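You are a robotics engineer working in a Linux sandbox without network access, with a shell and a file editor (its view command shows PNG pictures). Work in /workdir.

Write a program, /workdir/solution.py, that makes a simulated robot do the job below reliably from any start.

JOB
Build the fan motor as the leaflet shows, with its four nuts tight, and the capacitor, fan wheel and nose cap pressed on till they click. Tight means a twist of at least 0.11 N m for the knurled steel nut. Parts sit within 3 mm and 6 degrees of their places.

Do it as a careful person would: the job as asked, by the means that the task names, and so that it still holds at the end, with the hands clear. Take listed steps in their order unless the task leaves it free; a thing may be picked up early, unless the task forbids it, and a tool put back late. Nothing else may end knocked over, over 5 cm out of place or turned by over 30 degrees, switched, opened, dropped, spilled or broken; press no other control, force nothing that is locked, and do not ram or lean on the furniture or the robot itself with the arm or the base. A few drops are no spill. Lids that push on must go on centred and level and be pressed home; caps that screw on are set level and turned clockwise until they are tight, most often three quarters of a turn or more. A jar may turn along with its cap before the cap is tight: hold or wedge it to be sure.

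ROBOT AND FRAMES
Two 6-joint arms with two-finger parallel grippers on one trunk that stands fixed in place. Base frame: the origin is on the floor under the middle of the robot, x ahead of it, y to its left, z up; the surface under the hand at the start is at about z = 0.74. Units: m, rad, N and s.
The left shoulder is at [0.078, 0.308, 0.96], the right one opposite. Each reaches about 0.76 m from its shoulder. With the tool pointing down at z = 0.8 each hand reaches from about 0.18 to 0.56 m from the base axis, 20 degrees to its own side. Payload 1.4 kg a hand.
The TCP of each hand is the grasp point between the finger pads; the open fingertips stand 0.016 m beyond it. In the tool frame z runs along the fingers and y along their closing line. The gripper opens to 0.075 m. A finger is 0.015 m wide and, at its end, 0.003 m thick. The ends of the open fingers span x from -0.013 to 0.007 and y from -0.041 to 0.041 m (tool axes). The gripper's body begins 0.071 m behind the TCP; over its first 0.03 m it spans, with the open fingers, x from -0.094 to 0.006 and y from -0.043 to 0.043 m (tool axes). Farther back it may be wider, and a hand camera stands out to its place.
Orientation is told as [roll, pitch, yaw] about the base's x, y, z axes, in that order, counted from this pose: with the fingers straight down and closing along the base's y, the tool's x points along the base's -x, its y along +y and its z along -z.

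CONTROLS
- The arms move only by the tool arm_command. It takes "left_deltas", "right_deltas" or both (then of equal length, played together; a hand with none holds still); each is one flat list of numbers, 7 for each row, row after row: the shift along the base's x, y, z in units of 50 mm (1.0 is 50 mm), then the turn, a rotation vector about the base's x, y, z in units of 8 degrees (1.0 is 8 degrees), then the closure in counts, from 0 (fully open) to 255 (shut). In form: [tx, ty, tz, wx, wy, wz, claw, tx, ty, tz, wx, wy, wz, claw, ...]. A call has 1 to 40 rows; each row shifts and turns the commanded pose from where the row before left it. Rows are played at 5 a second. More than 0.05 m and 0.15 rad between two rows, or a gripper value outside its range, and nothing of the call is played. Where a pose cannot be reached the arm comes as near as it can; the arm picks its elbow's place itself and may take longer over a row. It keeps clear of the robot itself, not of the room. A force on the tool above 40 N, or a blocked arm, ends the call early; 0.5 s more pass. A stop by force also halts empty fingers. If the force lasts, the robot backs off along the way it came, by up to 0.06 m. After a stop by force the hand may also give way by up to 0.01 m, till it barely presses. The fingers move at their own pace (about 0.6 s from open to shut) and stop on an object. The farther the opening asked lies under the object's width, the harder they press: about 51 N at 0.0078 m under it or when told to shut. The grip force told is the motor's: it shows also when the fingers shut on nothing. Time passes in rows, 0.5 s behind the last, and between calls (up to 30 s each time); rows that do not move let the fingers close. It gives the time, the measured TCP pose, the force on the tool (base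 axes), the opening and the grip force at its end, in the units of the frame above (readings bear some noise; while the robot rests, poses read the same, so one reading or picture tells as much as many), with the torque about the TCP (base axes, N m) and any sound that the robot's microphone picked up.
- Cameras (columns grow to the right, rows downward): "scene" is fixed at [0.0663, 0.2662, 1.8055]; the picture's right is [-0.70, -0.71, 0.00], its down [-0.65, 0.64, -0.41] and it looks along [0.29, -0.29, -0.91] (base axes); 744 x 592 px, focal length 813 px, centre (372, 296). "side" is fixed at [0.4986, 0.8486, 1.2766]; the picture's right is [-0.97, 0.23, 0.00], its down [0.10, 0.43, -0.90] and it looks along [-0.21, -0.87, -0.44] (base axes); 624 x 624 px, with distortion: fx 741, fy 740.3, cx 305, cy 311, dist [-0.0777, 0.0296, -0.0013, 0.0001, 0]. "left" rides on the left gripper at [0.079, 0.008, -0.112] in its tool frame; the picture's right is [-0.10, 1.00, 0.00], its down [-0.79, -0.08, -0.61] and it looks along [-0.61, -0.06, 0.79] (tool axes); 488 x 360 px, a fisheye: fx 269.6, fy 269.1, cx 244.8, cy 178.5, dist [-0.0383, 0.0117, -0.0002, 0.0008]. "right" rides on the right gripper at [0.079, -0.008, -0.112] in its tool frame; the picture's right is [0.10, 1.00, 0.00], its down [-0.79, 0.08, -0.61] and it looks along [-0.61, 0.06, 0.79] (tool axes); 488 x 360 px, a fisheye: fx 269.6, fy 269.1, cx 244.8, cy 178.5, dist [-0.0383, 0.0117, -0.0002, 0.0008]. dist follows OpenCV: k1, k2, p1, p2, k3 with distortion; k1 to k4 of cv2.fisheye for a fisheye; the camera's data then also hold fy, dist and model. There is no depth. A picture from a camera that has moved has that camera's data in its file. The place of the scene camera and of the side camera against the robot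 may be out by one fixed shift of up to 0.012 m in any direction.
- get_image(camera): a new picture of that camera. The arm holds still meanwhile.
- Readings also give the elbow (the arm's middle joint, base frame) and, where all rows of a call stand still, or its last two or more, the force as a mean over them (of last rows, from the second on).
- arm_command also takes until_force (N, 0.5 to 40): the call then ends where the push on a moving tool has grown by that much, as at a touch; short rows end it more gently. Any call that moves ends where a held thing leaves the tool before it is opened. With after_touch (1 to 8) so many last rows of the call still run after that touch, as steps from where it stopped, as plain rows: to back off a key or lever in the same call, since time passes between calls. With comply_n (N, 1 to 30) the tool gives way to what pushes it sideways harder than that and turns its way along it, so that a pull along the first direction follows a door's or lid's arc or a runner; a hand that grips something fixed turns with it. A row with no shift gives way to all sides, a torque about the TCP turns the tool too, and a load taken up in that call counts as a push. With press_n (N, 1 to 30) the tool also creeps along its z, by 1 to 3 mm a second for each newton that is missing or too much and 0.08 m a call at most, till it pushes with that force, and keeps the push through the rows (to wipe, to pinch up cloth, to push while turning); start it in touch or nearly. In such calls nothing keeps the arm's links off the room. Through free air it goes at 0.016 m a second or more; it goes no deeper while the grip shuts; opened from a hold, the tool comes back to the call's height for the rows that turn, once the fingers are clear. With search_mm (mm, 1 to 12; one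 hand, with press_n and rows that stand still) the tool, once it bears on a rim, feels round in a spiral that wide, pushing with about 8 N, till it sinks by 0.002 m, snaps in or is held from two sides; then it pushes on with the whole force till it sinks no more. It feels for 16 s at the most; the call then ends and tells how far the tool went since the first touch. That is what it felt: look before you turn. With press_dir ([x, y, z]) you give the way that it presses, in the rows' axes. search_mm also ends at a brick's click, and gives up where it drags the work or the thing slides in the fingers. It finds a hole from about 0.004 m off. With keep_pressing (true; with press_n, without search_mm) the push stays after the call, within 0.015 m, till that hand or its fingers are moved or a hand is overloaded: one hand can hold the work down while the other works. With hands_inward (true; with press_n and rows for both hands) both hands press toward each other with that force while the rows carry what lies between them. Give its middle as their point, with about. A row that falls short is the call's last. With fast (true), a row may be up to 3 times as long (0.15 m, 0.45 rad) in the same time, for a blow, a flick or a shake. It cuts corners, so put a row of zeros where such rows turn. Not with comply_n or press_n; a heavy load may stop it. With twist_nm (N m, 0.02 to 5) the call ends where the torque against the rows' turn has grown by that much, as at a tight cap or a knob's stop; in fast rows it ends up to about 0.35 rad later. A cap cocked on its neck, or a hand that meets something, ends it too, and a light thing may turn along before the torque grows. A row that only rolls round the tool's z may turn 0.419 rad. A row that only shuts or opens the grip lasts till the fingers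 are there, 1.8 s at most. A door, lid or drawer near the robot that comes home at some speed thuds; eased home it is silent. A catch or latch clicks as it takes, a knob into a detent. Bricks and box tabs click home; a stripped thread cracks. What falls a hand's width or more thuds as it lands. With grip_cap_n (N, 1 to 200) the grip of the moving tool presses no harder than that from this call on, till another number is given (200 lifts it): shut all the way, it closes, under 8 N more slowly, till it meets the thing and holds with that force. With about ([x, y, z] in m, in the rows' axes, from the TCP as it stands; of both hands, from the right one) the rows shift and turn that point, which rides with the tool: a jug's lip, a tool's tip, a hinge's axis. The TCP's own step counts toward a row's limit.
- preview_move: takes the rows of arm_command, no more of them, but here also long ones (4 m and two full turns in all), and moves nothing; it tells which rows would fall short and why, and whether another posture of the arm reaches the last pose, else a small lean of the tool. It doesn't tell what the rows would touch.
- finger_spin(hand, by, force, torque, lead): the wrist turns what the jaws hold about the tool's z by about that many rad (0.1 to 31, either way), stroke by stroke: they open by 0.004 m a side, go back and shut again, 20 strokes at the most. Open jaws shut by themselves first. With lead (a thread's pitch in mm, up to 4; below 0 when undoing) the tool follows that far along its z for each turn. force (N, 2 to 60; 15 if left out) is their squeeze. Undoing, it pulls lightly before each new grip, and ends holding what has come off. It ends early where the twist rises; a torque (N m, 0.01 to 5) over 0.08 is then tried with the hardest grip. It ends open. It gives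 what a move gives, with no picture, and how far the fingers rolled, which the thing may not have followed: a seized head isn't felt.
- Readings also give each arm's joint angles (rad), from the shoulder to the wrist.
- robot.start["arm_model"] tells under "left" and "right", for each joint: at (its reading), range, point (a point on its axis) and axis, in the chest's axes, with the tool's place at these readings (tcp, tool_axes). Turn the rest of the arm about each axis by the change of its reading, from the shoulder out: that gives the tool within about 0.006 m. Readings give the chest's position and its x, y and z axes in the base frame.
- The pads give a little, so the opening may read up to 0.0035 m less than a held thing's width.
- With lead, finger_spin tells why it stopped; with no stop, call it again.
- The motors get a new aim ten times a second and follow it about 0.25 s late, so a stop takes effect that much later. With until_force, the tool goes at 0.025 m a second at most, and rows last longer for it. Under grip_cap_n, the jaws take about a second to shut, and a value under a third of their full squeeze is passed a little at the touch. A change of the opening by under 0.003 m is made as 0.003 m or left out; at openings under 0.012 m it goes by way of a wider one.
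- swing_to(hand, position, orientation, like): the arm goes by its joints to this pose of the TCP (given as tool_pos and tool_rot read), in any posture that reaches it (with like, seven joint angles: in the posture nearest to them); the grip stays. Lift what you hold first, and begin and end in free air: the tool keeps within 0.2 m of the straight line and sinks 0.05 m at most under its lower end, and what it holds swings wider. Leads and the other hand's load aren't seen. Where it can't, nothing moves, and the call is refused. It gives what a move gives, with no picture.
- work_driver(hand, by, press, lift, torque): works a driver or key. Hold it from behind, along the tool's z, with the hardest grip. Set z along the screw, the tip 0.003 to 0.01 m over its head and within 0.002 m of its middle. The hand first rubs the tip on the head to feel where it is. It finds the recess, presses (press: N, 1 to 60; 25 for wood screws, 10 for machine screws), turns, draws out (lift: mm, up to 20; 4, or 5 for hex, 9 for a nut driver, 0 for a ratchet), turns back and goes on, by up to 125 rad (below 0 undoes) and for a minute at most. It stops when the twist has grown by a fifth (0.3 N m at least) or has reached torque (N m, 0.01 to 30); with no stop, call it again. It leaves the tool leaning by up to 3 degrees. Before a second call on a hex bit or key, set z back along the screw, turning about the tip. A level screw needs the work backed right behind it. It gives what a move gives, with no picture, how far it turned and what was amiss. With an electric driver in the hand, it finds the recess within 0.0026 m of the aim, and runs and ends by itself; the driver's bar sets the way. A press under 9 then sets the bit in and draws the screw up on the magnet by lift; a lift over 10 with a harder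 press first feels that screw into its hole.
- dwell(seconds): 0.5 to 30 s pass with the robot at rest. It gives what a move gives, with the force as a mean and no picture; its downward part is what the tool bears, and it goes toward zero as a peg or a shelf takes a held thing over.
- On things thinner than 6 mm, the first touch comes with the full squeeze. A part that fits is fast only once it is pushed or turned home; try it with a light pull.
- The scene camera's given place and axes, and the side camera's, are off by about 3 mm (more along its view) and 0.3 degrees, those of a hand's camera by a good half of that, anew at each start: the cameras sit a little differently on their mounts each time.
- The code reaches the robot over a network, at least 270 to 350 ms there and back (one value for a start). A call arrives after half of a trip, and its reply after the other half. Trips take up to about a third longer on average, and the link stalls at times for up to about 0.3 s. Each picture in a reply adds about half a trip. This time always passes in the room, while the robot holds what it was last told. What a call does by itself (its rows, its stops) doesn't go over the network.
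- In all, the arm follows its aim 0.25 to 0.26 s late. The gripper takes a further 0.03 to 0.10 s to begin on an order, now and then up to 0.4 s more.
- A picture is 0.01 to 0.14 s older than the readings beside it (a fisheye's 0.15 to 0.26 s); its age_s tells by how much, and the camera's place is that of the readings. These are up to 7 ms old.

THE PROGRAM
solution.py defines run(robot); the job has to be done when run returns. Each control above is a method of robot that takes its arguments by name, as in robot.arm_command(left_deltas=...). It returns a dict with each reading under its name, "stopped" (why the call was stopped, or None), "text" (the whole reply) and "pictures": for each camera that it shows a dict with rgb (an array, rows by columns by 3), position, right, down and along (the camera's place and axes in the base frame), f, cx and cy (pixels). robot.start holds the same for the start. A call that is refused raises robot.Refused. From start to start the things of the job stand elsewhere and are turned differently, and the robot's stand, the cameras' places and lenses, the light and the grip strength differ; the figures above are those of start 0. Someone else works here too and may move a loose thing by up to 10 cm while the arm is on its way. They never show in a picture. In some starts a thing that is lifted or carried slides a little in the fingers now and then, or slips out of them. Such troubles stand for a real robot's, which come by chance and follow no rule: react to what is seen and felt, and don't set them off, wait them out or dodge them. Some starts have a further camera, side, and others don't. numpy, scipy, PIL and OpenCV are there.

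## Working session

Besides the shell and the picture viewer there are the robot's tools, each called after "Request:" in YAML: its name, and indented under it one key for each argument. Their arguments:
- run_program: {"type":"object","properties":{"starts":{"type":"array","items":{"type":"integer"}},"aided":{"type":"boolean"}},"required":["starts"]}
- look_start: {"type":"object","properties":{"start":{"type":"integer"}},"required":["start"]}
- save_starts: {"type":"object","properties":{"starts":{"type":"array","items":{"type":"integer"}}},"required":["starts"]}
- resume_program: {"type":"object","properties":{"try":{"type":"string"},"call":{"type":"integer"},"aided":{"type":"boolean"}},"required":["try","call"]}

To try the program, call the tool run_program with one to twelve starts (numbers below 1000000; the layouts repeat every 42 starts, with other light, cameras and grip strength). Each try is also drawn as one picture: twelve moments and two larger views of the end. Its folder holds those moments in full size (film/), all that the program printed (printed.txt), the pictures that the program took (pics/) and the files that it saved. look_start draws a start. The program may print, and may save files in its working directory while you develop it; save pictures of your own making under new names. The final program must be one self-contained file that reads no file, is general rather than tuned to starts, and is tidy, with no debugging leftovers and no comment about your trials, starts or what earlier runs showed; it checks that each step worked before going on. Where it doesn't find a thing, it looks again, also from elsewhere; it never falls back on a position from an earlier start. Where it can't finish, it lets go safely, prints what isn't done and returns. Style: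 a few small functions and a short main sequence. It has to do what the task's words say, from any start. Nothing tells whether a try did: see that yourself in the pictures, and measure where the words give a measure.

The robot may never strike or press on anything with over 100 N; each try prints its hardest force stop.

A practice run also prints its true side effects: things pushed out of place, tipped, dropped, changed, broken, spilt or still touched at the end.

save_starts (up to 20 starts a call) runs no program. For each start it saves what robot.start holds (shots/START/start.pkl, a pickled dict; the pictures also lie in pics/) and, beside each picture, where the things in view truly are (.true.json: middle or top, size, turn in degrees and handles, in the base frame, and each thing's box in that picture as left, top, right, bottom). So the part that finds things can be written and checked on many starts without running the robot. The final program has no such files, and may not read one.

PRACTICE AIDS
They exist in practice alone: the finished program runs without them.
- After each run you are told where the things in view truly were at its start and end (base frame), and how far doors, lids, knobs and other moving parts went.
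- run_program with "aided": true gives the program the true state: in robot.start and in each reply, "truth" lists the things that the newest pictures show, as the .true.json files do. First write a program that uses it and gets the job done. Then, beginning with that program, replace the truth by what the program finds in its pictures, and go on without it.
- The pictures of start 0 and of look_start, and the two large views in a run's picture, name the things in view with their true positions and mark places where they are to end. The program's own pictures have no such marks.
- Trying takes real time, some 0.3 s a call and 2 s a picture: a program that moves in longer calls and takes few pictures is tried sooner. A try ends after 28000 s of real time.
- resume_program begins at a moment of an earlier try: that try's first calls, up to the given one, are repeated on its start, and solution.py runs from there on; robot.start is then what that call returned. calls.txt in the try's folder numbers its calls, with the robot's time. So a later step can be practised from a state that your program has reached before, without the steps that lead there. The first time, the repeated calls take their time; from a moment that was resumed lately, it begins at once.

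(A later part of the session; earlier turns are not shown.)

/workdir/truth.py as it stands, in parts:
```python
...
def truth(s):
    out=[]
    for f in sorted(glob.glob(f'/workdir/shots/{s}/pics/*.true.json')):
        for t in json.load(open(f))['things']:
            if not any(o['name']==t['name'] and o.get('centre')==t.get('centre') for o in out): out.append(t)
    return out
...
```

```bash
cd /workdir && cat src/h_plan.py
```

```text
# ---------------------------------------------------------------- choosing a grasp and a way

LEANS = np.array([frame(turn=-Y * lean * DEG) for lean in range(-35, 56, 5)])
TIPS = np.array([(0.007, 0, 0.016), (-0.0055, 0, 0.016)])
PINCH = np.array([-0.001, 0, 0.009])
TO_TAKE, TO_FREE = 0.012, 0.006  # how much wider than a part the fingers open
MEETING = [(0.37, 0, 0.92), (0.31, 0, 0.92)]  # where the hands meet, in the robot's frame
Move = namedtuple("Move", "cost arm width hold goal way", defaults=(np.inf, None, None, None, None, None))


def cheapest(moves):
    return min(moves, key=lambda move: move.cost, default=Move())


def spun(pose, turns):
    """The poses that look like this one."""
    return np.array([pose @ frame(turn=Z * k * 2 * np.pi / turns) for k in range(turns)])


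def grasps(kind, pose):
    """The tool poses that grip a part, and the widths between the fingers."""
    tools, widths = [], []
    for width, height, axis in kind.grips:
        if axis is None and abs(pose[2, 2]) > 0.8:
            axes = spun(pose, ROUND)[:, :3, 1]
        else:
            axes = np.outer((1, -1), unit(np.cross(pose[:3, 2], Z)) if axis is None else pose[:3, :3] @ axis)
        place = carry(pose, Z * height)
        sunk = min(0.0055, place[2] - floor_at(place) - MM)
        for across in axes[np.abs(axes[:, 2]) < 0.3]:
            upright, back = np.eye(4), unit(np.cross(Z, across))
            upright[:3, :3] = np.c_[back, across, np.cross(back, across)]
            leaning = upright @ LEANS
            rise = (leaning[:, 2, :3] @ (PINCH - TIPS).T).max(1, keepdims=True) - sunk
            leaning[:, :3, 3] = place - leaning[:, :3, :3] @ PINCH + Z * rise
            tools, widths = tools + list(leaning), widths + [width] * len(LEANS)
    return np.array(tools).reshape(-1, 4, 4), widths


@functools.lru_cache(None)
def swept_hand(least, most):
    """The room that the hand takes as it opens from one width to another."""
    fingers = [(finger(side, (most - least) / 2 / MM), frame(Y * side * least / 2)) for side in (-1, 1)]
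    return Obstacles(fingers + [(PALM + CAMERA, np.eye(4))])


def crowding(world, bodies, pose, heights=(0, 0.012, 0.025, 0.04, 0.06)):
    """A cost that grows as the bodies, lowered to a pose, come near to things; infinite where they touch."""
    cost = 0
    for height in heights:
        gaps = world.gaps_to(bodies, raised(pose, height))
        if gaps.min() < 0.3 * MM:
            return np.inf
        cost = max(cost, 3 * np.exp(-gaps / (1.5 * MM)).sum() + np.exp(-gaps.min() / (5 * MM)))
        if gaps.min() > 0.012:
            break
    return cost


class Planner:
    """Weighs the ways to get one part to its seat."""

    def __init__(self, cell, part, seat):
        self.cell, self.part, self.kind, self.memory = cell, part, part.kind, {}
        self.seats = raised(cell.motor @ spun(seat, self.kind.turns), self.kind.drop)
        self.world = Obstacles(cell.room(cell.arms[0], but=part))

    def crowded(self, tool, width, spare):
        key = (width, spare, (tool * 1e4 + 0.37).round().astype(int).tobytes())
        if key not in self.memory:
            self.memory[key] = crowding(self.world, swept_hand(width - MM, width + spare), tool)
        return self.memory[key]

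    def best(self, pose, goals, extras, way, arms=None, beside=()):
        """The best move from a pose to one of some goals, which have extra costs. The bodies beside go with the part."""
        best, kind = Move(), self.kind
        itself = Obstacles(moved(pose, [(kind.solids, np.eye(4)), *beside]))
        picks, widths = grasps(kind, pose)
        turns = (0, -0.4, -0.8) if kind is NUT and way == "seat" else (0,)
        places = np.array([goals[:, None] @ frame(turn=Z * turn) @ inv(pose) @ picks for turn in turns])
        lean, height = {"seat": (20 * DEG, kind.depth + 0.02), "mat": (20 * DEG, 0.03), "hand": (None, 0.01)}[way]
        for arm in arms or self.cell.arms:
            costs = strain(arm, picks) + strain(arm, raised(picks, 0.03)) + extras[:, None]
            able = np.isfinite(costs)
            costs[able] += strain(arm, places[:, able], lean).mean(0) + strain(arm, raised(places[0, able], height), lean)
            taking = {}
            for g, k in zip(*np.unravel_index(np.argsort(costs, axis=None), costs.shape)):
                cost, width = costs[g, k], widths[k]
                if cost >= best.cost:
                    break
                for place in places[:, g, k]:
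                    if cost + taking.get(k, 0) < best.cost:
                        cost += self.crowded(place, width, TO_FREE) / len(turns)
                if cost < best.cost and k not in taking:
                    taking[k] = (crowding(itself, swept_hand(width + TO_TAKE, width + TO_TAKE), picks[k], (0, 0.015))
                                 + self.crowded(picks[k], width, TO_TAKE))
                if cost + taking.get(k, 0) < best.cost:
                    best = Move(cost + taking[k], arm, width, inv(picks[k]) @ pose, goals[g], way)
        return best

    def to_seat(self, pose, **limits):
        """The best move of an upright part to its seat."""
        return self.best(pose, self.seats, np.zeros(len(self.seats)), "seat", **limits) if pose[2, 2] > 0.8 else Move()

    def meetings(self):
        """For each giving arm: the poses in which the other hand can take the part, their costs, and that hand."""
        found = []
        for giver, taker in itertools.permutations(self.cell.arms):
            last = self.to_seat(self.seats[0], arms=[taker])
            tools = np.vstack([hand_poses(carry(taker.footing, point), np.arange(-12, 12) * 15 * DEG, [0, 0.2, 0.4])
                               for point in MEETING])
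            for hold in spun(last.hold, min(self.kind.turns, 12)) if last.arm else []:
                waiting = moved(inv(hold), hand(last.width + TO_TAKE) + [(CAMERA, np.eye(4))])
                costs = 2 * strain(taker, tools) + last.cost
                found.append((giver, (tools @ hold)[costs < last.cost + 6], costs[costs < last.cost + 6], waiting))
        return found

    def to_hand(self, pose):
        """The best move of a lying part to where the other hand can take it upright."""
        return cheapest(self.best(pose, goals, costs, "hand", [giver], waiting) for giver, goals, costs, waiting in self.meetings)

    def free_spots(self):
        """A few places on the mat, far apart, with room to set the part down."""
        spots = np.mgrid[-0.15:0.08:0.02, -0.3:0.3:0.02, 0:1].reshape(3, -1).T
        points = self.world.points[(self.world.points[:, 2] > 0) & (self.world.points[:, 2] < 0.15)]
        room = cdist(spots[:, :2], points[:, :2]).min(1) - self.kind.radius
        chosen = []
        while room.max() > 0.015 and len(chosen) < 7:
            chosen.append(spots[np.argmax(np.minimum(room, 0.05) - 0.05 * np.abs(spots[:, 1]) - (room <= 0.015))])
            room[np.linalg.norm(spots - chosen[-1], axis=1) < 0.075] = 0
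        return chosen

    def stages(self, tilt, ways):
        """Poses in which to let go of the part so that it comes to rest with a tilt; with the costs from there on."""
        kind, goals, extras = self.kind, [], []
        slips = {0: 0, 20: 3, -20: 3} if kind.stands and 90 in kind.tilts else {0: 0}
        for spot in self.free_spots():
            cost = None
            for yaw in range(0, 360, 45 if tilt else 15):
                if cost is None or tilt or kind.turns < ROUND:
                    cost = cheapest(way(resting(kind, spot, tilt, yaw)) for way in ways).cost + 5
                goals += [resting(kind, spot, tilt + slip, yaw) for slip in slips]
                extras += [cost + extra for extra in slips.values()]
        return np.array(goals).reshape(-1, 4, 4), np.array(extras)

    def next_move(self):
        """The move to the seat; or, where that is awkward, to a place from which it is easier."""
        kind, pose = self.kind, self.part.pose
        ways = [lambda start: self.to_seat(start) if kind.stands or start[2, 2] > 0.8 else self.to_hand(start)]
        move = ways[0](pose)
        for tilt in [0] * kind.stands + [90] * (90 in kind.tilts):
            if move.cost < 5 + 10 * len(ways):
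                break
            goals, extras = self.stages(tilt, ways)
            ways.append(functools.partial(self.best, goals=goals, extras=extras, way="mat"))
            move = cheapest([move, ways[-1](pose)])
        if move.arm is None:
            raise Trouble("no hand can take the %s to its place" % kind.name)
        return move


def widest_arc(cell, nut):
    """The arm and its tool poses, in clockwise order, for the widest stroke round a nut at its seat."""
    width = NUT.grips[0][0]
    tools = grasps(NUT, cell.motor @ nut.seat)[0].reshape(ROUND, -1, 4, 4)[::-1, 7:]
    world, fingers = Obstacles(cell.room(cell.arms[0], but=nut)), swept_hand(width - MM, width + TO_FREE + MM)
    strains = np.array([strain(arm, tools) for arm in cell.arms])
    for k in np.argwhere(np.isfinite(strains).any(0)):
        gap = world.gaps_to(fingers, tools[tuple(k)]).min()
        strains[(..., *k)] += np.inf if gap < 1.5 * MM else 4 * np.exp(-gap / (2 * MM))
    arcs = [(strains[a, steps % ROUND, lean].max() + 40 / count, a, lean, steps % ROUND)
            for a, first, lean in np.argwhere(np.isfinite(strains)) for count in range(2, 11)
            for steps in [np.arange(first, first + count + 1)]]
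    cost, a, lean, steps = min(arcs, key=lambda arc: arc[0], default=(np.inf,) * 4)
    if cost == np.inf:
        raise Trouble("no hand has room to turn a nut")
    return cell.arms[a], tools[steps, lean]
```

```bash
cd /workdir && cat src/i_work.py
```

```text
# ---------------------------------------------------------------- taking and setting down

def refit(cell, view, part, doubt):
    """Corrects the pose of a part; tells how well it fits the view."""
    fit = Fit([view], [part.body], doubt, part.middle, cell.bodies(but=part))
    log('  refit',part.kind.name,'q %.2f n %d'%(fit.quality,fit.count),six(fit.step))
    if fit.quality > 0.3:
        part.pose = fit.motion @ part.pose
    log_shot(cell,view,part,'%.2f'%fit.quality)
    return fit.quality


def slack(arm, slide):
    """The doubt about a part that may have slid in the fingers by so many mm."""
    axes = np.kron(np.eye(2), arm.tool[:3, :3])
    own = np.diag(np.square([slide * MM, 0.2 * MM, slide * MM, 0.3 * DEG, 3 * slide * DEG, 0.3 * DEG]))
    return axes @ own @ axes.T + spread(0, slide, 0, 2 * slide)


def centred(kind, hold, move):
    """The pose in the hand into which the shutting fingers force a part."""
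    _, height, axis = next(grip for grip in kind.grips if grip[0] == move.width)
    across = unit(hold[1, :3] * (1, 1, 0)) if axis is None else move.hold[1, :3]
    place = carry(hold, Z * height)
    return twist(np.r_[-Y * place[1], np.cross(hold[:3, :3] @ across, Y)], place) @ hold


def holds(arm):
    """Whether the part is still between the fingers."""
    return arm.part and arm.opening > min(width for width, _, _ in arm.part.kind.grips) - 4.5 * MM


def take(cell, part, move):
    """Shuts a hand on a part that rests or that the other hand holds out."""
    arm, kind, giver = move.arm, part.kind, cell.other(move.arm)
    top, tilt = carry(part.pose, kind.corners)[:, 2].max(), 1.5 if kind in (CAPACITOR, FAN) or giver.part else 0.2
    grasp = part.pose @ inv(move.hold)
    arm.grip(move.width + TO_TAKE)
    cell.travel(arm, raised(grasp, max(0.03, top + 0.03 - grasp[2, 3])))
    for height, doubt in (0.012, 2), (0, 1):
        if refit(cell, cell.look(arm), part, spread(doubt, doubt if giver.part else 0.2, tilt, 2 * doubt)) < 0.25:
            raise Trouble("the %s is not where it was" % kind.name)
        arm.settle(raised(part.pose @ inv(move.hold), height), 1.2 * MM)
    hold = centred(kind, inv(arm.tool) @ part.pose, move)
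    arm.grip(move.width - MM if kind is FELT else 0)
    log('  gap %.1f force %.1f'%(arm.opening*1000,arm.feel('grip_force')))
    if not -4.5 * MM < arm.opening - move.width < 3 * MM or arm.feel("grip_force") < 1.5:
        raise Trouble("the fingers missed the %s" % kind.name)
    arm.part, arm.hold, arm.clicked = part, hold, False
    if giver.part:
        giver.part = None
        giver.grip(giver.opening + TO_TAKE)
        giver.go(giver.tool @ frame(-0.09 * Z))
    view, part.pose = cell.look(arm), arm.tool @ hold
    refit(cell, view, part, slack(arm, 0.6))
    arm.hold = inv(arm.tool) @ part.pose
    log('  hold off plan',six(gap_between(arm.hold,move.hold)))


def pick(cell, part, move):
    """Takes a part up."""
    arm, part.home = move.arm, part.pose
    take(cell, part, move)
    part.home, low = part.pose, arm.tool
    arm.go(raised(low, 0.014))
    if arm.tool[2, 3] < low[2, 3] + 0.003:
        raise Trouble("the %s does not come up" % part.kind.name)
    arm.go(raised(low, 0.035))
    watch(cell, arm)


def hand_over(cell, planner, move):
    """Holds the part out and takes it with the other hand. Gives that hand's move."""
    giver, part = move.arm, move.arm.part
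    cell.travel(giver, holding(giver, move.goal))
    watch(cell, giver)
    beside = moved(inv(giver.hold), hand(giver.opening) + [(CAMERA, np.eye(4))])
    move = planner.to_seat(part.pose, arms=[cell.other(giver)], beside=beside)
    log_move(part,move)
    if move.arm is None:
        raise Trouble("the other hand cannot take the %s" % part.kind.name)
    take(cell, part, move)
    part.home = frame(planner.free_spots()[0]) @ frame(turn=rotvec(part.pose))
    return move


def watch(cell, arm):
    """Looks where the hand and the motor are, and whether the part has slid in the fingers."""
    part, view = arm.part, cell.look(arm)
    if not holds(arm):
        raise Trouble("the %s slipped from the fingers" % part.kind.name)
    if size(arm.tool[:2, 3]) < 0.1:
        cell.find_motor(view)
    part.pose = arm.tool @ arm.hold
    firm, slid = (Fit([view], [part.body], slack(arm, slide), part.middle, cell.bodies(but=part), 100) for slide in (0.15, 2))
    log('  watch firm %.2f n %d'%(firm.quality,firm.count),six(firm.step),'slid %.2f'%slid.quality,six(slid.step))
    fit = slid if slid.quality > 1.3 * firm.quality + 0.05 else firm
    if fit.quality > 0.3:
        part.pose = fit.motion @ part.pose
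        arm.hold = inv(arm.tool) @ part.pose
    log_shot(cell,view,part,'%.2f %.2f'%(firm.quality,slid.quality))


def holding(arm, pose, height=0.0):
    """The tool pose that holds the part so high above a pose."""
    return raised(pose @ inv(arm.hold), height)


def height_over(arm, pose):
    return (arm.tool @ arm.hold - pose)[2, 3]


def let_go(arm):
    """Opens the fingers a little and draws the hand up."""
    if holds(arm):
        arm.part.pose = arm.tool @ arm.hold
    arm.rest()
    arm.grip(arm.opening + TO_FREE + MM)
    arm.part = None
    arm.go(raised(arm.tool, 0.03))


def set_down(cell, arm, pose):
    """Sets the held part down in a free place."""
    cell.travel(arm, holding(arm, pose, 0.03))
    watch(cell, arm)
    arm.settle(holding(arm, pose, 0.008), 2 * MM)
    arm.go(holding(arm, pose, -MM), speed=0.02)
    let_go(arm)


# ---------------------------------------------------------------- putting parts in

NUDGES = np.array([(0, 0), (0, 0), (0.9, 0), (-0.9, 0), (0, 0.8), (0, -0.8), (1.8, 0), (-1.8, 0)]) * MM


def rub(arm, goal):
    """Circles round a tool pose, so that the part finds its hole."""
    circle = np.arange(9) * np.pi / 4
    arm.go(*[frame((0.003 * np.cos(a), 0.003 * np.sin(a), 0)) @ goal for a in circle], goal)


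def sink(arm, pose, height):
    """Lowers the held part to a height above a pose; tells whether it got there."""
    goal = holding(arm, pose, height)
    arm.go(goal, speed=0.015)
    log('  sink to %.1f'%(height*1000),six(gap_between(arm.tool@arm.hold,pose)),arm.feel('force'))
    if height_over(arm, pose) > height + 0.003:
        rub(arm, goal)
        log('  rubbed     ',six(gap_between(arm.tool@arm.hold,pose)),arm.feel('force'))
    lack = height_over(arm, pose) - height
    arm.learn(raised(goal, lack), 0.3)
    return lack < 0.003


def hover(cell, arm, seat, height, nudge):
    """Holds the part at a height over its seat, nudged along and across the line of sight. Gives the pose aimed at."""
    for _ in range(2):
        watch(cell, arm)
        across = unit(arm.tool[:3, 1] * (1, 1, 0))
        pose = frame(nudge @ [np.cross(across, Z), across]) @ cell.motor @ seat
        arm.settle(holding(arm, pose, height), 0.8 * MM, 2)
    log('  hover',nudge*1000,six(gap_between(arm.tool@arm.hold,pose)))
    return pose


def press(arm, pose):
    """Pushes the held part down towards a pose; tells whether it clicks."""
    for depth in np.arange(0.002, 0.036, 0.002):
        if arm.clicked or arm.feel("force")[2] > (32 if arm.part.kind is FAN else 22) or height_over(arm, pose) < -0.006:
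            break
        arm.go(holding(arm, pose, -depth))
        log('  press %.0f'%(depth*1000),six(gap_between(arm.tool@arm.hold,pose)),arm.feel('force'),arm.clicked)
    return arm.clicked


def lower(cell, arm, seat):
    """Lowers the held part into its seat in short steps. Where it catches, lifts it a little and tries again."""
    kind = arm.part.kind
    level = kind.depth
    for nudge in NUDGES:
        pose, sunk = hover(cell, arm, seat, level + 0.003, nudge), True
        height = min(level, height_over(arm, pose))
        while sunk and height > kind.drop:
            height = max(min(height + 0.001, height_over(arm, pose)) - 0.006, kind.drop)
            sunk = sink(arm, pose, height)
        if kind.clicks and height_over(arm, pose) < 0.008 and press(arm, pose):
            return
        if sunk and not kind.clicks:
            watch(cell, arm)
            if height_over(arm, pose) < kind.drop + 0.004:
                return
        level = max(height_over(arm, pose) + 0.5 * MM, 0.006 * kind.clicks)
        arm.go(raised(arm.tool, 0.01))
    raise Trouble("the %s does not go in" % kind.name)


def start_nut(cell, arm, seat):
    """Sets the held nut on its stud and turns it into the thread."""
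    for nudge in NUDGES:
        pose = hover(cell, arm, seat, NUT.depth + 0.002, nudge)
        arm.go(holding(arm, pose, MM), speed=0.015)
        log('  nut down',six(gap_between(arm.tool@arm.hold,pose)),arm.feel('force'))
        rub(arm, holding(arm, pose, MM))
        watch(cell, arm)
        miss = gap_between(arm.part.pose, cell.motor @ seat)
        log('  nut rubbed',six(miss),arm.feel('force'))
        if size(miss[:2]) < 1.5 * MM and miss[2] < NUT.depth - 0.3 * MM:
            return arm.go(*[holding(arm, pose @ frame(turn=-Z * turn), MM) for turn in (0.4, 0.8)])
        arm.go(raised(arm.tool, 0.01))
    raise Trouble("a nut does not go on its stud")


def check_seat(cell, arm, part):
    """Makes sure that a part is in its seat; gives how far above it."""
    view, part.pose = cell.look(arm), cell.motor @ part.seat
    cell.find_motor(view)
    lift = 0.0025 * (part.kind is NUT)
    fit = Fit([view], [(part.kind.solids, raised(part.pose, lift))], spread(0.3, 2, 1, 1), part.middle, cell.bodies(but=part))
    log('  seated q %.2f n %d'%(fit.quality,fit.count),six(fit.step))
    log_shot(cell,view,part,'seat %.2f'%fit.quality,fit.motion@raised(part.pose,lift))
    return lift + fit.step[2]


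def insert(cell, arm, goal):
    """Puts the held part into the motor."""
    part, kind = arm.part, arm.part.kind
    seat = raised(inv(cell.motor) @ goal, -kind.drop)
    cell.travel(arm, holding(arm, cell.motor @ seat, max(kind.depth + 0.012, 0.075 - seat[2, 3])))
    if height_over(arm, seat) > kind.depth + 0.02:
        watch(cell, arm)
        arm.go(holding(arm, cell.motor @ seat, kind.depth + 0.012), speed=0.04)
    (start_nut if kind is NUT else lower)(cell, arm, seat)
    part.seat = seat
    let_go(arm)
    check_seat(cell, arm, part)


def tighten(cell, nut):
    """Turns a nut down in strokes till it takes well over the torque that counts as tight."""
    arm, arc = widest_arc(cell, nut)
    width, lift, idle = NUT.grips[0][0], 0.0045, []
    log('  arc',len(arc),tool_txt(arm,arc[0]),tool_txt(arm,arc[-1]))
    arm.grip(width + TO_FREE + MM)
    cell.travel(arm, raised(arc[0], 0.03))
    cell.look(arm)
    arm.settle(raised(arc[0], 0.018), MM)
    for stroke in range(int(9 * ROUND / (len(arc) - 1))):
        if stroke % 3 == 0:
            lift = check_seat(cell, arm, nut)
            arm.settle(raised(arc[0], lift), MM, 2)
        tools = raised(arc, lift - MM)
        arm.grip(0)
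        if arm.opening < width - 4.5 * MM:
            nut.seat = None
            raise Trouble("a nut came off its stud")
        arm.go(tools[1])
        twist_now = arm.feel("moment")[2]
        tight = lift < 1.5 * MM and len(idle) > 2 and twist_now > np.median(idle) + 0.14
        idle.append(twist_now)
        arm.go(*tools[2:3 if tight else None])
        log('  stroke',stroke,'lift %.2f'%(lift*1000),'Mz',twist_now,arm.feel('moment')[2],six(gap_between(arm.tool,tools[2 if tight else -1]))[:3],arm.feel('force'),'gap %.1f'%(arm.opening*1000),arm.reply.get('heard',''))
        if tight:
            return let_go(arm)
        arm.grip(width + TO_FREE + MM)
        arm.go(*raised(arc[-2::-1], lift))
    raise Trouble("a nut does not get tight")


# ---------------------------------------------------------------- the job

def clear_hands(cell):
    """After a mishap: puts what a hand holds back where it came from, and frees the hands."""
    for arm in cell.arms:
        arm.rest()
        if holds(arm) and arm.part.seat is None:
            arm.go(raised(arm.tool, 0.02 + arm.part.kind.depth * (size(arm.tool[:2, 3]) < 0.07)), speed=0.03)
            set_down(cell, arm, arm.part.home)
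        elif arm.part or arm.feel("grip_force") > 1.5:
            let_go(arm)


def advance(cell, kind, seat):
    """Moves a part of this kind into its seat, or to a place from which that is easier."""
    part = cell.find(kind)
    planner = Planner(cell, part, seat)
    move = planner.next_move()
    log_move(part,move)
    pick(cell, part, move)
    if move.way == "hand":
        move = hand_over(cell, planner, move)
    (insert if move.way == "seat" else set_down)(cell, move.arm, move.goal)


def install(cell, kind, seat):
    """Gets a part into its seat, by as many moves and tries as that takes."""
    troubled = False
    for _ in range(12):
        try:
            if troubled:
                clear_hands(cell)
            troubled = False
            for part in cell.parts:
                if part.kind is kind and part.seat is not None and size((part.seat - seat)[:3, 3]) < MM:
                    return tighten(cell, part) if kind is NUT else None
            advance(cell, kind, seat)
        except Trouble as trouble:
            print("trying again:", trouble)
            log_trouble(cell,trouble)
            troubled = True
    raise Trouble("the %s could not be put in" % kind.name)


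def run(robot):
    cell = Cell(robot)
    steps = [(kind, seat) for kind in STEPS for seat in kind.seats]
    try:
        cell.find_bench()
        while steps:
            install(cell, *steps[0])
            steps.pop(0)
    except Trouble as trouble:
        print("stopped:", trouble, "- not done:", ", ".join(kind.name for kind, _ in steps))
        with suppress(Trouble):
            clear_hands(cell)
    for arm in cell.arms:
        with suppress(Trouble):
            cell.park(arm)
```

```bash
cd /workdir && cat devrun.py devdraw.py dev.py build.py xa.py t30.py t25.py; ls runs
```

```text
import pickle, time, os, sys, traceback
np.set_printoptions(suppress=True,linewidth=200)
T0=time.time(); LIMIT=dict(troubles=2,real=3600)
class Spy:
    def __init__(s,r,n=0): s._r=r; s.n=n; s.start=r.start; s.Refused=r.Refused; s.t=0
    def __getattr__(s,name):
        f=getattr(s._r,name)
        def g(**k):
            s.n+=1
            if time.time()-T0>LIMIT['real']: raise RuntimeError('out of real time')
            try: out=f(**k)
            except s.Refused as e: log('REFUSED',name,str(e)[:200]); raise
            s.t=out.get('time',s.t)
            if out.get('heard'): log('  HEARD',out['heard'],'call',s.n)
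            return out
        return g
KINDS={k.name:k for k in STEPS}
def save(cell,name):
    st=dict(n=cell.robot.n,motor=cell.motor,parts=[(p.kind.name,p.pose,p.seat,p.home) for p in cell.parts],
        arms=[{k:(cell.parts.index(v) if k=='part' and v else {a:b for a,b in v.items() if a!='pictures'} if k=='reply' else v) for k,v in a.__dict__.items() if k!='robot'} for a in cell.arms])
    pickle.dump(st,open(f'ck_{name}.pkl','wb')); log('CHECKPOINT',name,'call',cell.robot.n,'t',cell.robot.t,'real',round(time.time()-T0),'cpu',round(time.process_time()))
def load(robot,path):
    st=pickle.load(open(path,'rb')); cell=Cell.__new__(Cell); cell.robot=Spy(robot,st['n']); cell.motor=st['motor']; cell.parts=[]; cell.turns=itertools.cycle((.9,-.9,0))
    for n,pose,seat,*home in st['parts']: p=Part(KINDS[n],pose); p.seat=seat; p.home=home[0] if home else None; cell.parts.append(p)
    cell.arms=[]
    for d in st['arms']:
        a=Arm.__new__(Arm); a.__dict__.update(d); a.robot=cell.robot; a.__dict__.setdefault('lead',np.zeros(6)); a.__dict__.setdefault('clicked',False)
        if a.part is not None: a.part=cell.parts[a.part]
        cell.arms.append(a)
    return cell
def tool_txt(arm,T):
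    y=T[:3,1]; h=np.arctan2(-y[0],y[1])
    return '%s head %d lean %d q %s'%(arm.side,h/DEG,np.arctan2(T[:2,2]@[np.cos(h),np.sin(h)],-T[2,2])/DEG,arm.angles_to(T).round(1).tolist())
SHOTS=[]; NAME=['x']
LOG=open('log.txt','w') if 'dev' not in globals() else None
def log(*a):
    if LOG: print(*a,file=LOG,flush=True)
def pose_txt(p): return '%s at %s tilt %d yaw %d'%(p.kind.name,(p.middle*1000).round().tolist(),np.arccos(np.clip(p.pose[2,2],-1,1))/DEG,np.arctan2(p.pose[1,0],p.pose[0,0])/DEG)
def log_move(part,m):
    direct=m.way=='seat'
    if m.arm: log('MOVE',m.way,'%.1f'%m.cost,pose_txt(part),tool_txt(m.arm,part.pose@inv(m.hold)),'->',tool_txt(m.arm,m.goal@inv(m.hold)),'' if direct else pose_txt(Part(part.kind,m.goal)))
def keep_views(views,name): pickle.dump([({k:(cv2.imencode('.png',x)[1] if k=='rgb' else x) for k,x in v.lens.items()},v.pose,[p for _,p in v.riders]) for v in views],open(name,'wb'))
def log_survey(cell,views):
    for p in cell.loose(): log('  found',pose_txt(p),'q %.2f'%p.q)
    keep_views(views,'views_%d.pkl'%cell.robot.n); save(cell,'survey%d'%cell.robot.n)
def log_found(cell,views,part):
    p=cell.parts[0]; new=p.kind is part.kind and p.seat is None and not hasattr(p,'old'); log('  again',pose_txt(p) if new else 'none','q %.2f'%getattr(p,'q',0))
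    for q in cell.parts: q.old=1
    keep_views(views,'views_%d.pkl'%cell.robot.n)
    for v in views: log_shot(cell,v,p if new else part,'again')
def log_trouble(cell,t):
    log('TROUBLE',t,'call',cell.robot.n); save(cell,'trouble%d'%cell.robot.n); LIMIT['troubles']-=1
    if LIMIT['troubles']<0: raise RuntimeError('too many troubles')
def log_shot(cell,view,part,text,pose=None):
    if not LOG: return
    pose=part.pose if pose is None else pose; r=max(40,min(80,int(part.kind.radius*1000*2.2)))
    im=draw(view,[[(part.kind.solids,pose)]],100/r,(carry(pose,part.kind.middle),r,r),[]); im=cv2.resize(im,(200,200))
    cv2.putText(im,'%d %s'%(cell.robot.n,text),(3,13),0,.45,(0,255,255),1,cv2.LINE_AA); SHOTS.append(im)
def dump(name='shots.jpg',cols=7):
    if not SHOTS: return
    M=np.zeros(((len(SHOTS)+cols-1)//cols*200,cols*200,3),np.uint8)
    for k,i in enumerate(SHOTS): M[k//cols*200:k//cols*200+200,k%cols*200:k%cols*200+200]=i
    cv2.imwrite(name,M); SHOTS.clear()
def chatty():
    loc=Arm.locate
    def locate(self,*a,**k):
        fit,st=loc(self,*a,**k); log('   look q %.2f n %d'%(fit.quality,fit.count),six(fit.step)); return fit,st
    Arm.locate=locate
def go_on(cell,only=None,stop=None):
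    """dev main loop: installs what is not yet seated"""
    for n,(kind,k) in enumerate([(kind,k) for kind in STEPS for k in range(len(kind.seats))]):
        if k<sum(p.kind is kind and p.seat is not None for p in cell.parts) or only and kind not in only: continue
        name='%02d%s'%(n,kind.name.split()[-1]); log('=====',name)
        try: install(cell,kind,kind.seats[k])
        except Exception as e:
            log('FAILED',traceback.format_exc()); print('FAILED',name,repr(e)); save(cell,'fail'); return
        finally: dump('s_%s.jpg'%name)
        save(cell,name)
        if stop and name.startswith(stop): break
    for arm in cell.arms: cell.park(arm)
    print('done')
def begin(robot):
    cell=Cell(Spy(robot)); cell.find_bench(); chatty(); return cell
def draw(view,groups,s=2,crop=None,others=[],flip=True):
    im=cv2.resize(np.ascontiguousarray(view.lens['rgb'][...,::-1]),None,fx=s,fy=s,interpolation=cv2.INTER_CUBIC)
    for n,bodies in enumerate(groups):
        if not bodies: continue
        P,N,K=view.outline(bodies,others)
        for p in view.project(P): cv2.circle(im,(int(((p[0]+.5)*s-.5)*16),int(((p[1]+.5)*s-.5)*16)),12,[(255,0,255),(0,255,0),(255,255,0),(0,0,255)][n%4],-1,cv2.LINE_AA,4)
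    if crop is not None:
        (u,v),w,h=view.project(np.array(crop[0])),crop[1],crop[2]
        u=int(np.clip(u,w,488-w)); v=int(np.clip(v,h,360-h)); im=im[int((v-h)*s):int((v+h)*s),int((u-w)*s):int((u+w)*s)]
    return np.ascontiguousarray(im[::-1,::-1]) if flip else im
def six(v): return np.r_[v[:3]/MM,v[3:]/DEG].round(1).tolist()
dev=True
import glob, pickle, sys, time
from mont import mont
for f in sorted(glob.glob('/workdir/src/*.py')): exec(compile(open(f).read(),f,'exec'),globals())
exec(open('/workdir/devdraw.py').read())
from truth import *
import warnings; warnings.simplefilter('ignore')
SURVEYS=[30,45,48,49,57,58,60,61,67,70,73,78,83]
def survey(s):
    f=glob.glob(f'runs/00[89]_start{s}/survey.pkl')[0]
    out,arms=pickle.load(open(f,'rb'))
    return [View(p,pose,[(s_,r) for (s_,_),r in zip(hand(.0752),rid)]) for p,pose,rid in out],arms
def bench_of(s):
    f=[t for t in truth(s%42) if 'felt' in t['name']][0]['centre']; return np.array([f[0]+.01,f[1]-.14,.751])
def nearest(vs,p,n):
    c=[(size(p-v.eye),k) for k,v in enumerate(vs) if v.shows(p[None])[0] and not hidden(v.hand,v.eye,p[None])[0]]
    return [vs[k] for _,k in sorted(c)[:n]]
NAMES={'bush':BUSH,'felt':FELT,'core':CORE,'rotor':ROTOR,'collar':COLLAR,'sleeve':SLEEVE,'plate':PLATE,'nut':NUT,'capac':CAPACITOR,'fan':FAN}
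def true_parts(s):
    return [([k for n,k in NAMES.items() if n in t['name']][0],np.array(t['centre'])-bench_of(s),t['tilt'],t['yaw']) for t in truth(s%42)]
exec(open('/workdir/devrun.py').read())
import sys,glob
s=''.join(open(f).read() for f in sorted(glob.glob('/workdir/src/*.py')))
for f in sys.argv[1:]: s+='\n'+open(f).read()
open('/workdir/solution.py','w').write(s.rstrip()+'\n'); compile(s,'solution.py','exec')
def run(robot):
    cell=begin(robot)
    go_on(cell,stop='04')
# offline planner test on true layouts:  t30.py layouts [kinds]
exec(open('dev.py').read())
class R: start=None; Refused=Exception
def fake(s):
    cell=load(R,'runs/027_start0/ck_survey28.pkl'); d=bench_of(s)-bench_of(0)
    for a in cell.arms: a.stand=frame(-d)@a.stand
    nose=[p for p in cell.parts if p.kind is NOSE]; cell.parts=nose
    for t in truth(s):
        k=[k for n,k in NAMES.items() if n in t['name']][0]; p=np.array(t['centre'])-bench_of(s); tilt,yaw=t['tilt'],t['yaw']
        cell.parts.append(Part(k,true_pose(k,p,tilt,yaw,t)))
    return cell
def true_pose(k,p,tilt,yaw,t):
    R_=frame(turn=Z*(yaw+90)*DEG)@frame(turn=X*tilt*DEG)
    if tilt>30: R_=frame(turn=Z*(yaw+LIE.get(k,0))*DEG)@frame(turn=X*tilt*DEG)
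    lo,hi=k.corners[:,2].min(),k.corners[:,2].max()
    pose=frame(p)@R_@frame(-Z*(lo+hi)/2)
    if k in (FELT,PLATE): return STANDS[k]
    return pose
LIE={CAPACITOR:-90}
if __name__=='__main__':
  only=sys.argv[2].split(',') if len(sys.argv)>2 else None
  for s in eval(sys.argv[1]):
    cell=fake(s); print('=== layout',s,bench_of(s).round(3)); log=print
    for kind in STEPS:
      for seat in kind.seats:
        part=[p for p in cell.loose() if p.kind is kind][0]
        if not only or any(o in kind.name for o in only):
          for k in range(4):
            t=time.time(); P=Planner(cell,part,seat)
            try: m=P.next_move()
            except Trouble as e: print('TROUBLE',e,pose_txt(part),'%.1fs'%(time.time()-t)); break
            print('%4.1fs '%(time.time()-t),end=''); log_move(part,m)
            part.pose=m.goal
            if m.way=='mat':
                tl=np.arccos(np.clip(m.goal[2,2],-1,1))/DEG
                if tl<30: part.pose=frame(m.goal[:3,3]*(1,1,0))@(frame(turn=rotvec(m.goal)) if tl<1 else np.eye(4))
                elif abs(tl-90)>1: part.pose=resting(kind,part.middle*(1,1,0),90,np.arctan2(m.goal[1,0],m.goal[0,0])/DEG)
            if m.way=='hand':
                m=P.to_seat(part.pose,arms=[cell.other(m.arm)],beside=moved(inv(m.hold),hand(m.width)+[(CAMERA,np.eye(4))])); print('      ',end=''); log_move(part,m)
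            if m.way=='seat' or m.arm is None: break
        part.seat=seat
        if kind is NUT and not only:
            t=time.time(); arm,arc=widest_arc(cell,part); print('  arc',len(arc),tool_txt(arm,arc[0]),tool_txt(arm,arc[-1]),'%.1fs'%(time.time()-t))
exec(open('dev.py').read())
import json
from PIL import Image
def pic(path):
    d=json.load(open(path+'.json')); d['rgb']=np.array(Image.open(path+'.png').convert('RGB')); return d
def kept(path):
    out=[]
    for lens,pose,rid in pickle.load(open(path,'rb')):
        lens=dict(lens); lens['rgb']=cv2.imdecode(lens['rgb'],1)
        out.append(View(lens,pose,[(s_,r) for (s_,_),r in zip(hand(.0752),rid)]))
    return out
if __name__=='__main__':
  ims=[]
  for s in (0,1,2,3):
    vs=kept(glob.glob(f'runs/027_start{s}/views_2[0-9].pkl')[0])
    p=np.array([0,-.068,.02])
    for v in nearest(vs,p,3):
        ims.append(cv2.resize(draw(v,[],8,(p,30,30)),(400,400),interpolation=cv2.INTER_CUBIC))
  cv2.imwrite('v/a.jpg',np.vstack([np.hstack(ims[k:k+3]) for k in range(0,12,3)]))
004_start0
005_start0
006_start0
007_start0
008_start30
009_start45
009_start48
009_start49
009_start57
009_start58
009_start60
009_start61
009_start67
009_start70
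009_start73
009_start78
009_start83
010_start0
011_start0
012_start0
013_start0
014_start0
015_start0
016_start0
017_start0
018_start0
019_start0
020_start0
021_start0
022_start0
023_start0
024_start0
025_start0
026_start0
027_start0
027_start1
027_start2
027_start3
028_start4
029_start1
030_start1
```

```bash
cd /workdir && ls v/*.pkl; cat t17.py; cat truth.py; python3 -c "
from truth import *
import json
for s in (0,1,2,3,6,16,18):
    for t in truth(s):
        if 'capac' in t['name'] or 'rotor' in t['name']: print(s,t)
"; cat runs/027_start0/log.txt | head -40
```

```text
v/found30.pkl
v/found45.pkl
v/found48.pkl
v/found49.pkl
v/found57.pkl
v/found58.pkl
v/found60.pkl
v/found61.pkl
v/found67.pkl
v/found70.pkl
v/found73.pkl
v/found78.pkl
v/found83.pkl
exec(open('dev.py').read())
for s in map(int,sys.argv[1:]):
    vs,arms=survey(s); T=true_parts(s); t=time.time(); out=[]
    known=[(BENCH,np.eye(4)),(BASE,np.eye(4)),(TRUNK,arms[0][0])]; allp=[]
    for kind in [PLATE,FELT,FAN,CORE,BUSH,COLLAR,SLEEVE,CAPACITOR,ROTOR,NUT,NOSE]:
        P=seek(vs,kind,len(kind.seats),known); out.append(kind.name[:4]+':'+'-'*(len(kind.seats)-len(P)))
        for part in P:
            c=carry(part.pose,Z*kind.height/2); d,tilt=min([(size(c-p),tl) for k,p,tl,_ in T if k is kind] or [(0,0)])
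            e=np.arccos(part.pose[2,2])/DEG
            out.append('%d'%(part.q*100)+('(%.0fmm,%d/%d)'%(d*1000,e,tilt) if d>.002 or abs(e-tilt)>6 else ''))
            known.append(part.body); allp.append((kind.name,part.pose))
    pickle.dump(allp,open(f'v/found{s}.pkl','wb'))
    print(s,' '.join(out),'| t',round(time.time()-t),flush=True)
import json,glob,pickle,numpy as np
def truth(s):
    out=[]
    for f in sorted(glob.glob(f'/workdir/shots/{s}/pics/*.true.json')):
        for t in json.load(open(f))['things']:
            if not any(o['name']==t['name'] and o.get('centre')==t.get('centre') for o in out): out.append(t)
    return out
def start(s): return pickle.load(open(f'/workdir/shots/{s}/start.pkl','rb'))
0 {'name': 'motor rotor', 'centre': [0.268, 0.05, 0.813], 'size': [0.034, 0.034, 0.124], 'yaw': -2.0, 'tilt': 0, 'foot_top_z': [0.751, 0.875], 'box': [-21, 109, 30, 154]}
0 {'name': 'black run capacitor', 'centre': [0.262, -0.001, 0.758], 'size': [0.015, 0.037, 0.033], 'yaw': -169.0, 'tilt': 90, 'foot_top_z': [0.751, 0.766], 'box': [-1, 108, 15, 130]}
1 {'name': 'motor rotor', 'centre': [0.28, -0.075, 0.813], 'size': [0.034, 0.034, 0.124], 'yaw': -10.0, 'tilt': 0, 'foot_top_z': [0.751, 0.875], 'box': [162, 64, 201, 116]}
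1 {'name': 'black run capacitor', 'centre': [0.387, -0.28, 0.758], 'size': [0.015, 0.037, 0.033], 'yaw': 6.0, 'tilt': 90, 'foot_top_z': [0.751, 0.766], 'box': [68, 144, 93, 166]}
2 {'name': 'motor rotor', 'centre': [0.401, 0.157, 0.813], 'size': [0.034, 0.034, 0.124], 'yaw': 2.0, 'tilt': 0, 'foot_top_z': [0.751, 0.875], 'box': [273, 103, 308, 164]}
2 {'name': 'black run capacitor', 'centre': [0.297, -0.051, 0.758], 'size': [0.015, 0.037, 0.033], 'yaw': -176.0, 'tilt': 90, 'foot_top_z': [0.751, 0.766], 'box': [93, 41, 134, 80]}
3 {'name': 'motor rotor', 'centre': [0.509, 0.203, 0.813], 'size': [0.034, 0.034, 0.124], 'yaw': -118.0, 'tilt': 0, 'foot_top_z': [0.751, 0.875], 'box': [301, 191, 323, 245]}
3 {'name': 'black run capacitor', 'centre': [0.424, -0.17, 0.758], 'size': [0.015, 0.037, 0.033], 'yaw': 7.0, 'tilt': 90, 'foot_top_z': [0.751, 0.766], 'box': [96, 165, 117, 188]}
6 {'name': 'motor rotor', 'centre': [0.383, 0.201, 0.813], 'size': [0.034, 0.034, 0.124], 'yaw': -90.0, 'tilt': 0, 'foot_top_z': [0.751, 0.875], 'box': [357, 125, 401, 183]}
6 {'name': 'black run capacitor', 'centre': [0.237, -0.14, 0.756], 'size': [0.015, 0.037, 0.033], 'yaw': 180.0, 'tilt': 113, 'foot_top_z': [0.74, 0.772], 'box': [89, 45, 124, 80]}
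16 {'name': 'motor rotor', 'centre': [0.256, -0.047, 0.813], 'size': [0.034, 0.034, 0.124], 'yaw': 79.0, 'tilt': 0, 'foot_top_z': [0.751, 0.875], 'box': [123, 52, 171, 98]}
16 {'name': 'black run capacitor', 'centre': [0.183, 0.068, 0.754], 'size': [0.015, 0.037, 0.033], 'yaw': 180.0, 'tilt': 116, 'foot_top_z': [0.74, 0.768], 'box': [234, -17, 268, 9]}
18 {'name': 'motor rotor', 'centre': [0.416, 0.143, 0.768], 'size': [0.034, 0.034, 0.124], 'yaw': -118.0, 'tilt': 90, 'foot_top_z': [0.744, 0.791], 'box': [66, 130, 89, 189]}
18 {'name': 'black run capacitor', 'centre': [0.188, -0.065, 0.756], 'size': [0.015, 0.037, 0.033], 'yaw': -180.0, 'tilt': 127, 'foot_top_z': [0.74, 0.772], 'box': [-42, 54, -26, 82]}
===== 00bush
   cross ends [20. 20.] way 20.0 top 0.249
   cross ends [20. 20.] way 20.0 top 0.215
   look q 0.60 n 662 [-2.2, -2.9, 0.4, -0.8, -0.1, 0.1]
   cross ends [20. 20.] way 20.0 top 0.180
   look q 0.61 n 533 [0.3, -3.0, -0.7, -0.0, -0.0, -0.2]
   cross ends [20. 20.] way 20.0 top 0.181
   look q 0.55 n 850 [0.3, -1.0, -1.7, -0.2, 0.2, -0.1]
   cross ends [20. 20.] way 20.0 top 0.180
   look q 0.60 n 635 [-1.0, -1.3, -0.7, -0.0, 0.0, -0.1]
   cross ends [20. 20.] way 20.0 top 0.181
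   look q 0.61 n 570 [-0.5, 1.2, 0.5, -0.1, 0.1, 0.1]
   cross ends [20. 20.] way 20.0 top 0.181
   look q 0.56 n 1011 [1.0, -1.1, -0.4, -0.2, -0.2, -0.1]
   cross ends [20. 20.] way 20.0 top 0.245
   cross ends [20. 20.] way 20.0 top 0.249
   look q 0.54 n 935 [1.4, 3.2, -1.5, 0.3, -0.3, -0.2]
   cross ends [20. 20.] way 20.0 top 0.180
   look q 0.55 n 813 [-1.8, -0.0, -1.8, 0.0, 0.3, 0.3]
   cross ends [20. 20.] way 20.0 top 0.181
   look q 0.54 n 673 [0.6, -1.4, -0.0, -0.1, -0.0, 0.1]
   cross ends [20. 20.] way 20.0 top 0.181
   look q 0.55 n 835 [0.2, -0.7, -0.0, -0.0, -0.0, 0.0]
   cross ends [20. 20.] way 20.0 top 0.180
   look q 0.48 n 286 [0.1, -1.3, 1.4, -0.0, 0.1, -0.0]
   cross ends [20. 20.] way 20.0 top 0.180
   look q 0.49 n 304 [0.2, -1.0, 0.9, -0.5, -0.2, 0.2]
  found bearing plate at [60.0, -170.0, 12.0] tilt 0 yaw 0 q 0.57
  found felt ring at [-10.0, 140.0, 10.0] tilt 0 yaw 0 q 0.68
  found fan wheel at [15.0, -328.0, 18.0] tilt 4 yaw 50 q 0.58
  found core at [22.0, 229.0, 18.0] tilt 0 yaw 108 q 0.66
  found bronze bush at [-49.0, 123.0, 10.0] tilt 0 yaw 0 q 0.66
  found red collar at [95.0, 75.0, 7.0] tilt 0 yaw 0 q 0.61
  found sleeve at [-51.0, 198.0, 9.0] tilt 0 yaw 0 q 0.67
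  found sleeve at [-63.0, 296.0, 9.0] tilt 0 yaw 0 q 0.60
  found sleeve at [-94.0, -104.0, 9.0] tilt 0 yaw 0 q 0.59
  found sleeve at [89.0, 230.0, 9.0] tilt 0 yaw 0 q 0.53
  found capacitor at [-177.0, 12.0, 7.0] tilt 90 yaw 172 q 0.60
  found rotor at [-171.0, 61.0, 34.0] tilt 0 yaw 0 q 0.55
  found nut at [-100.0, -266.0, 8.0] tilt 0 yaw 0 q 0.63
```

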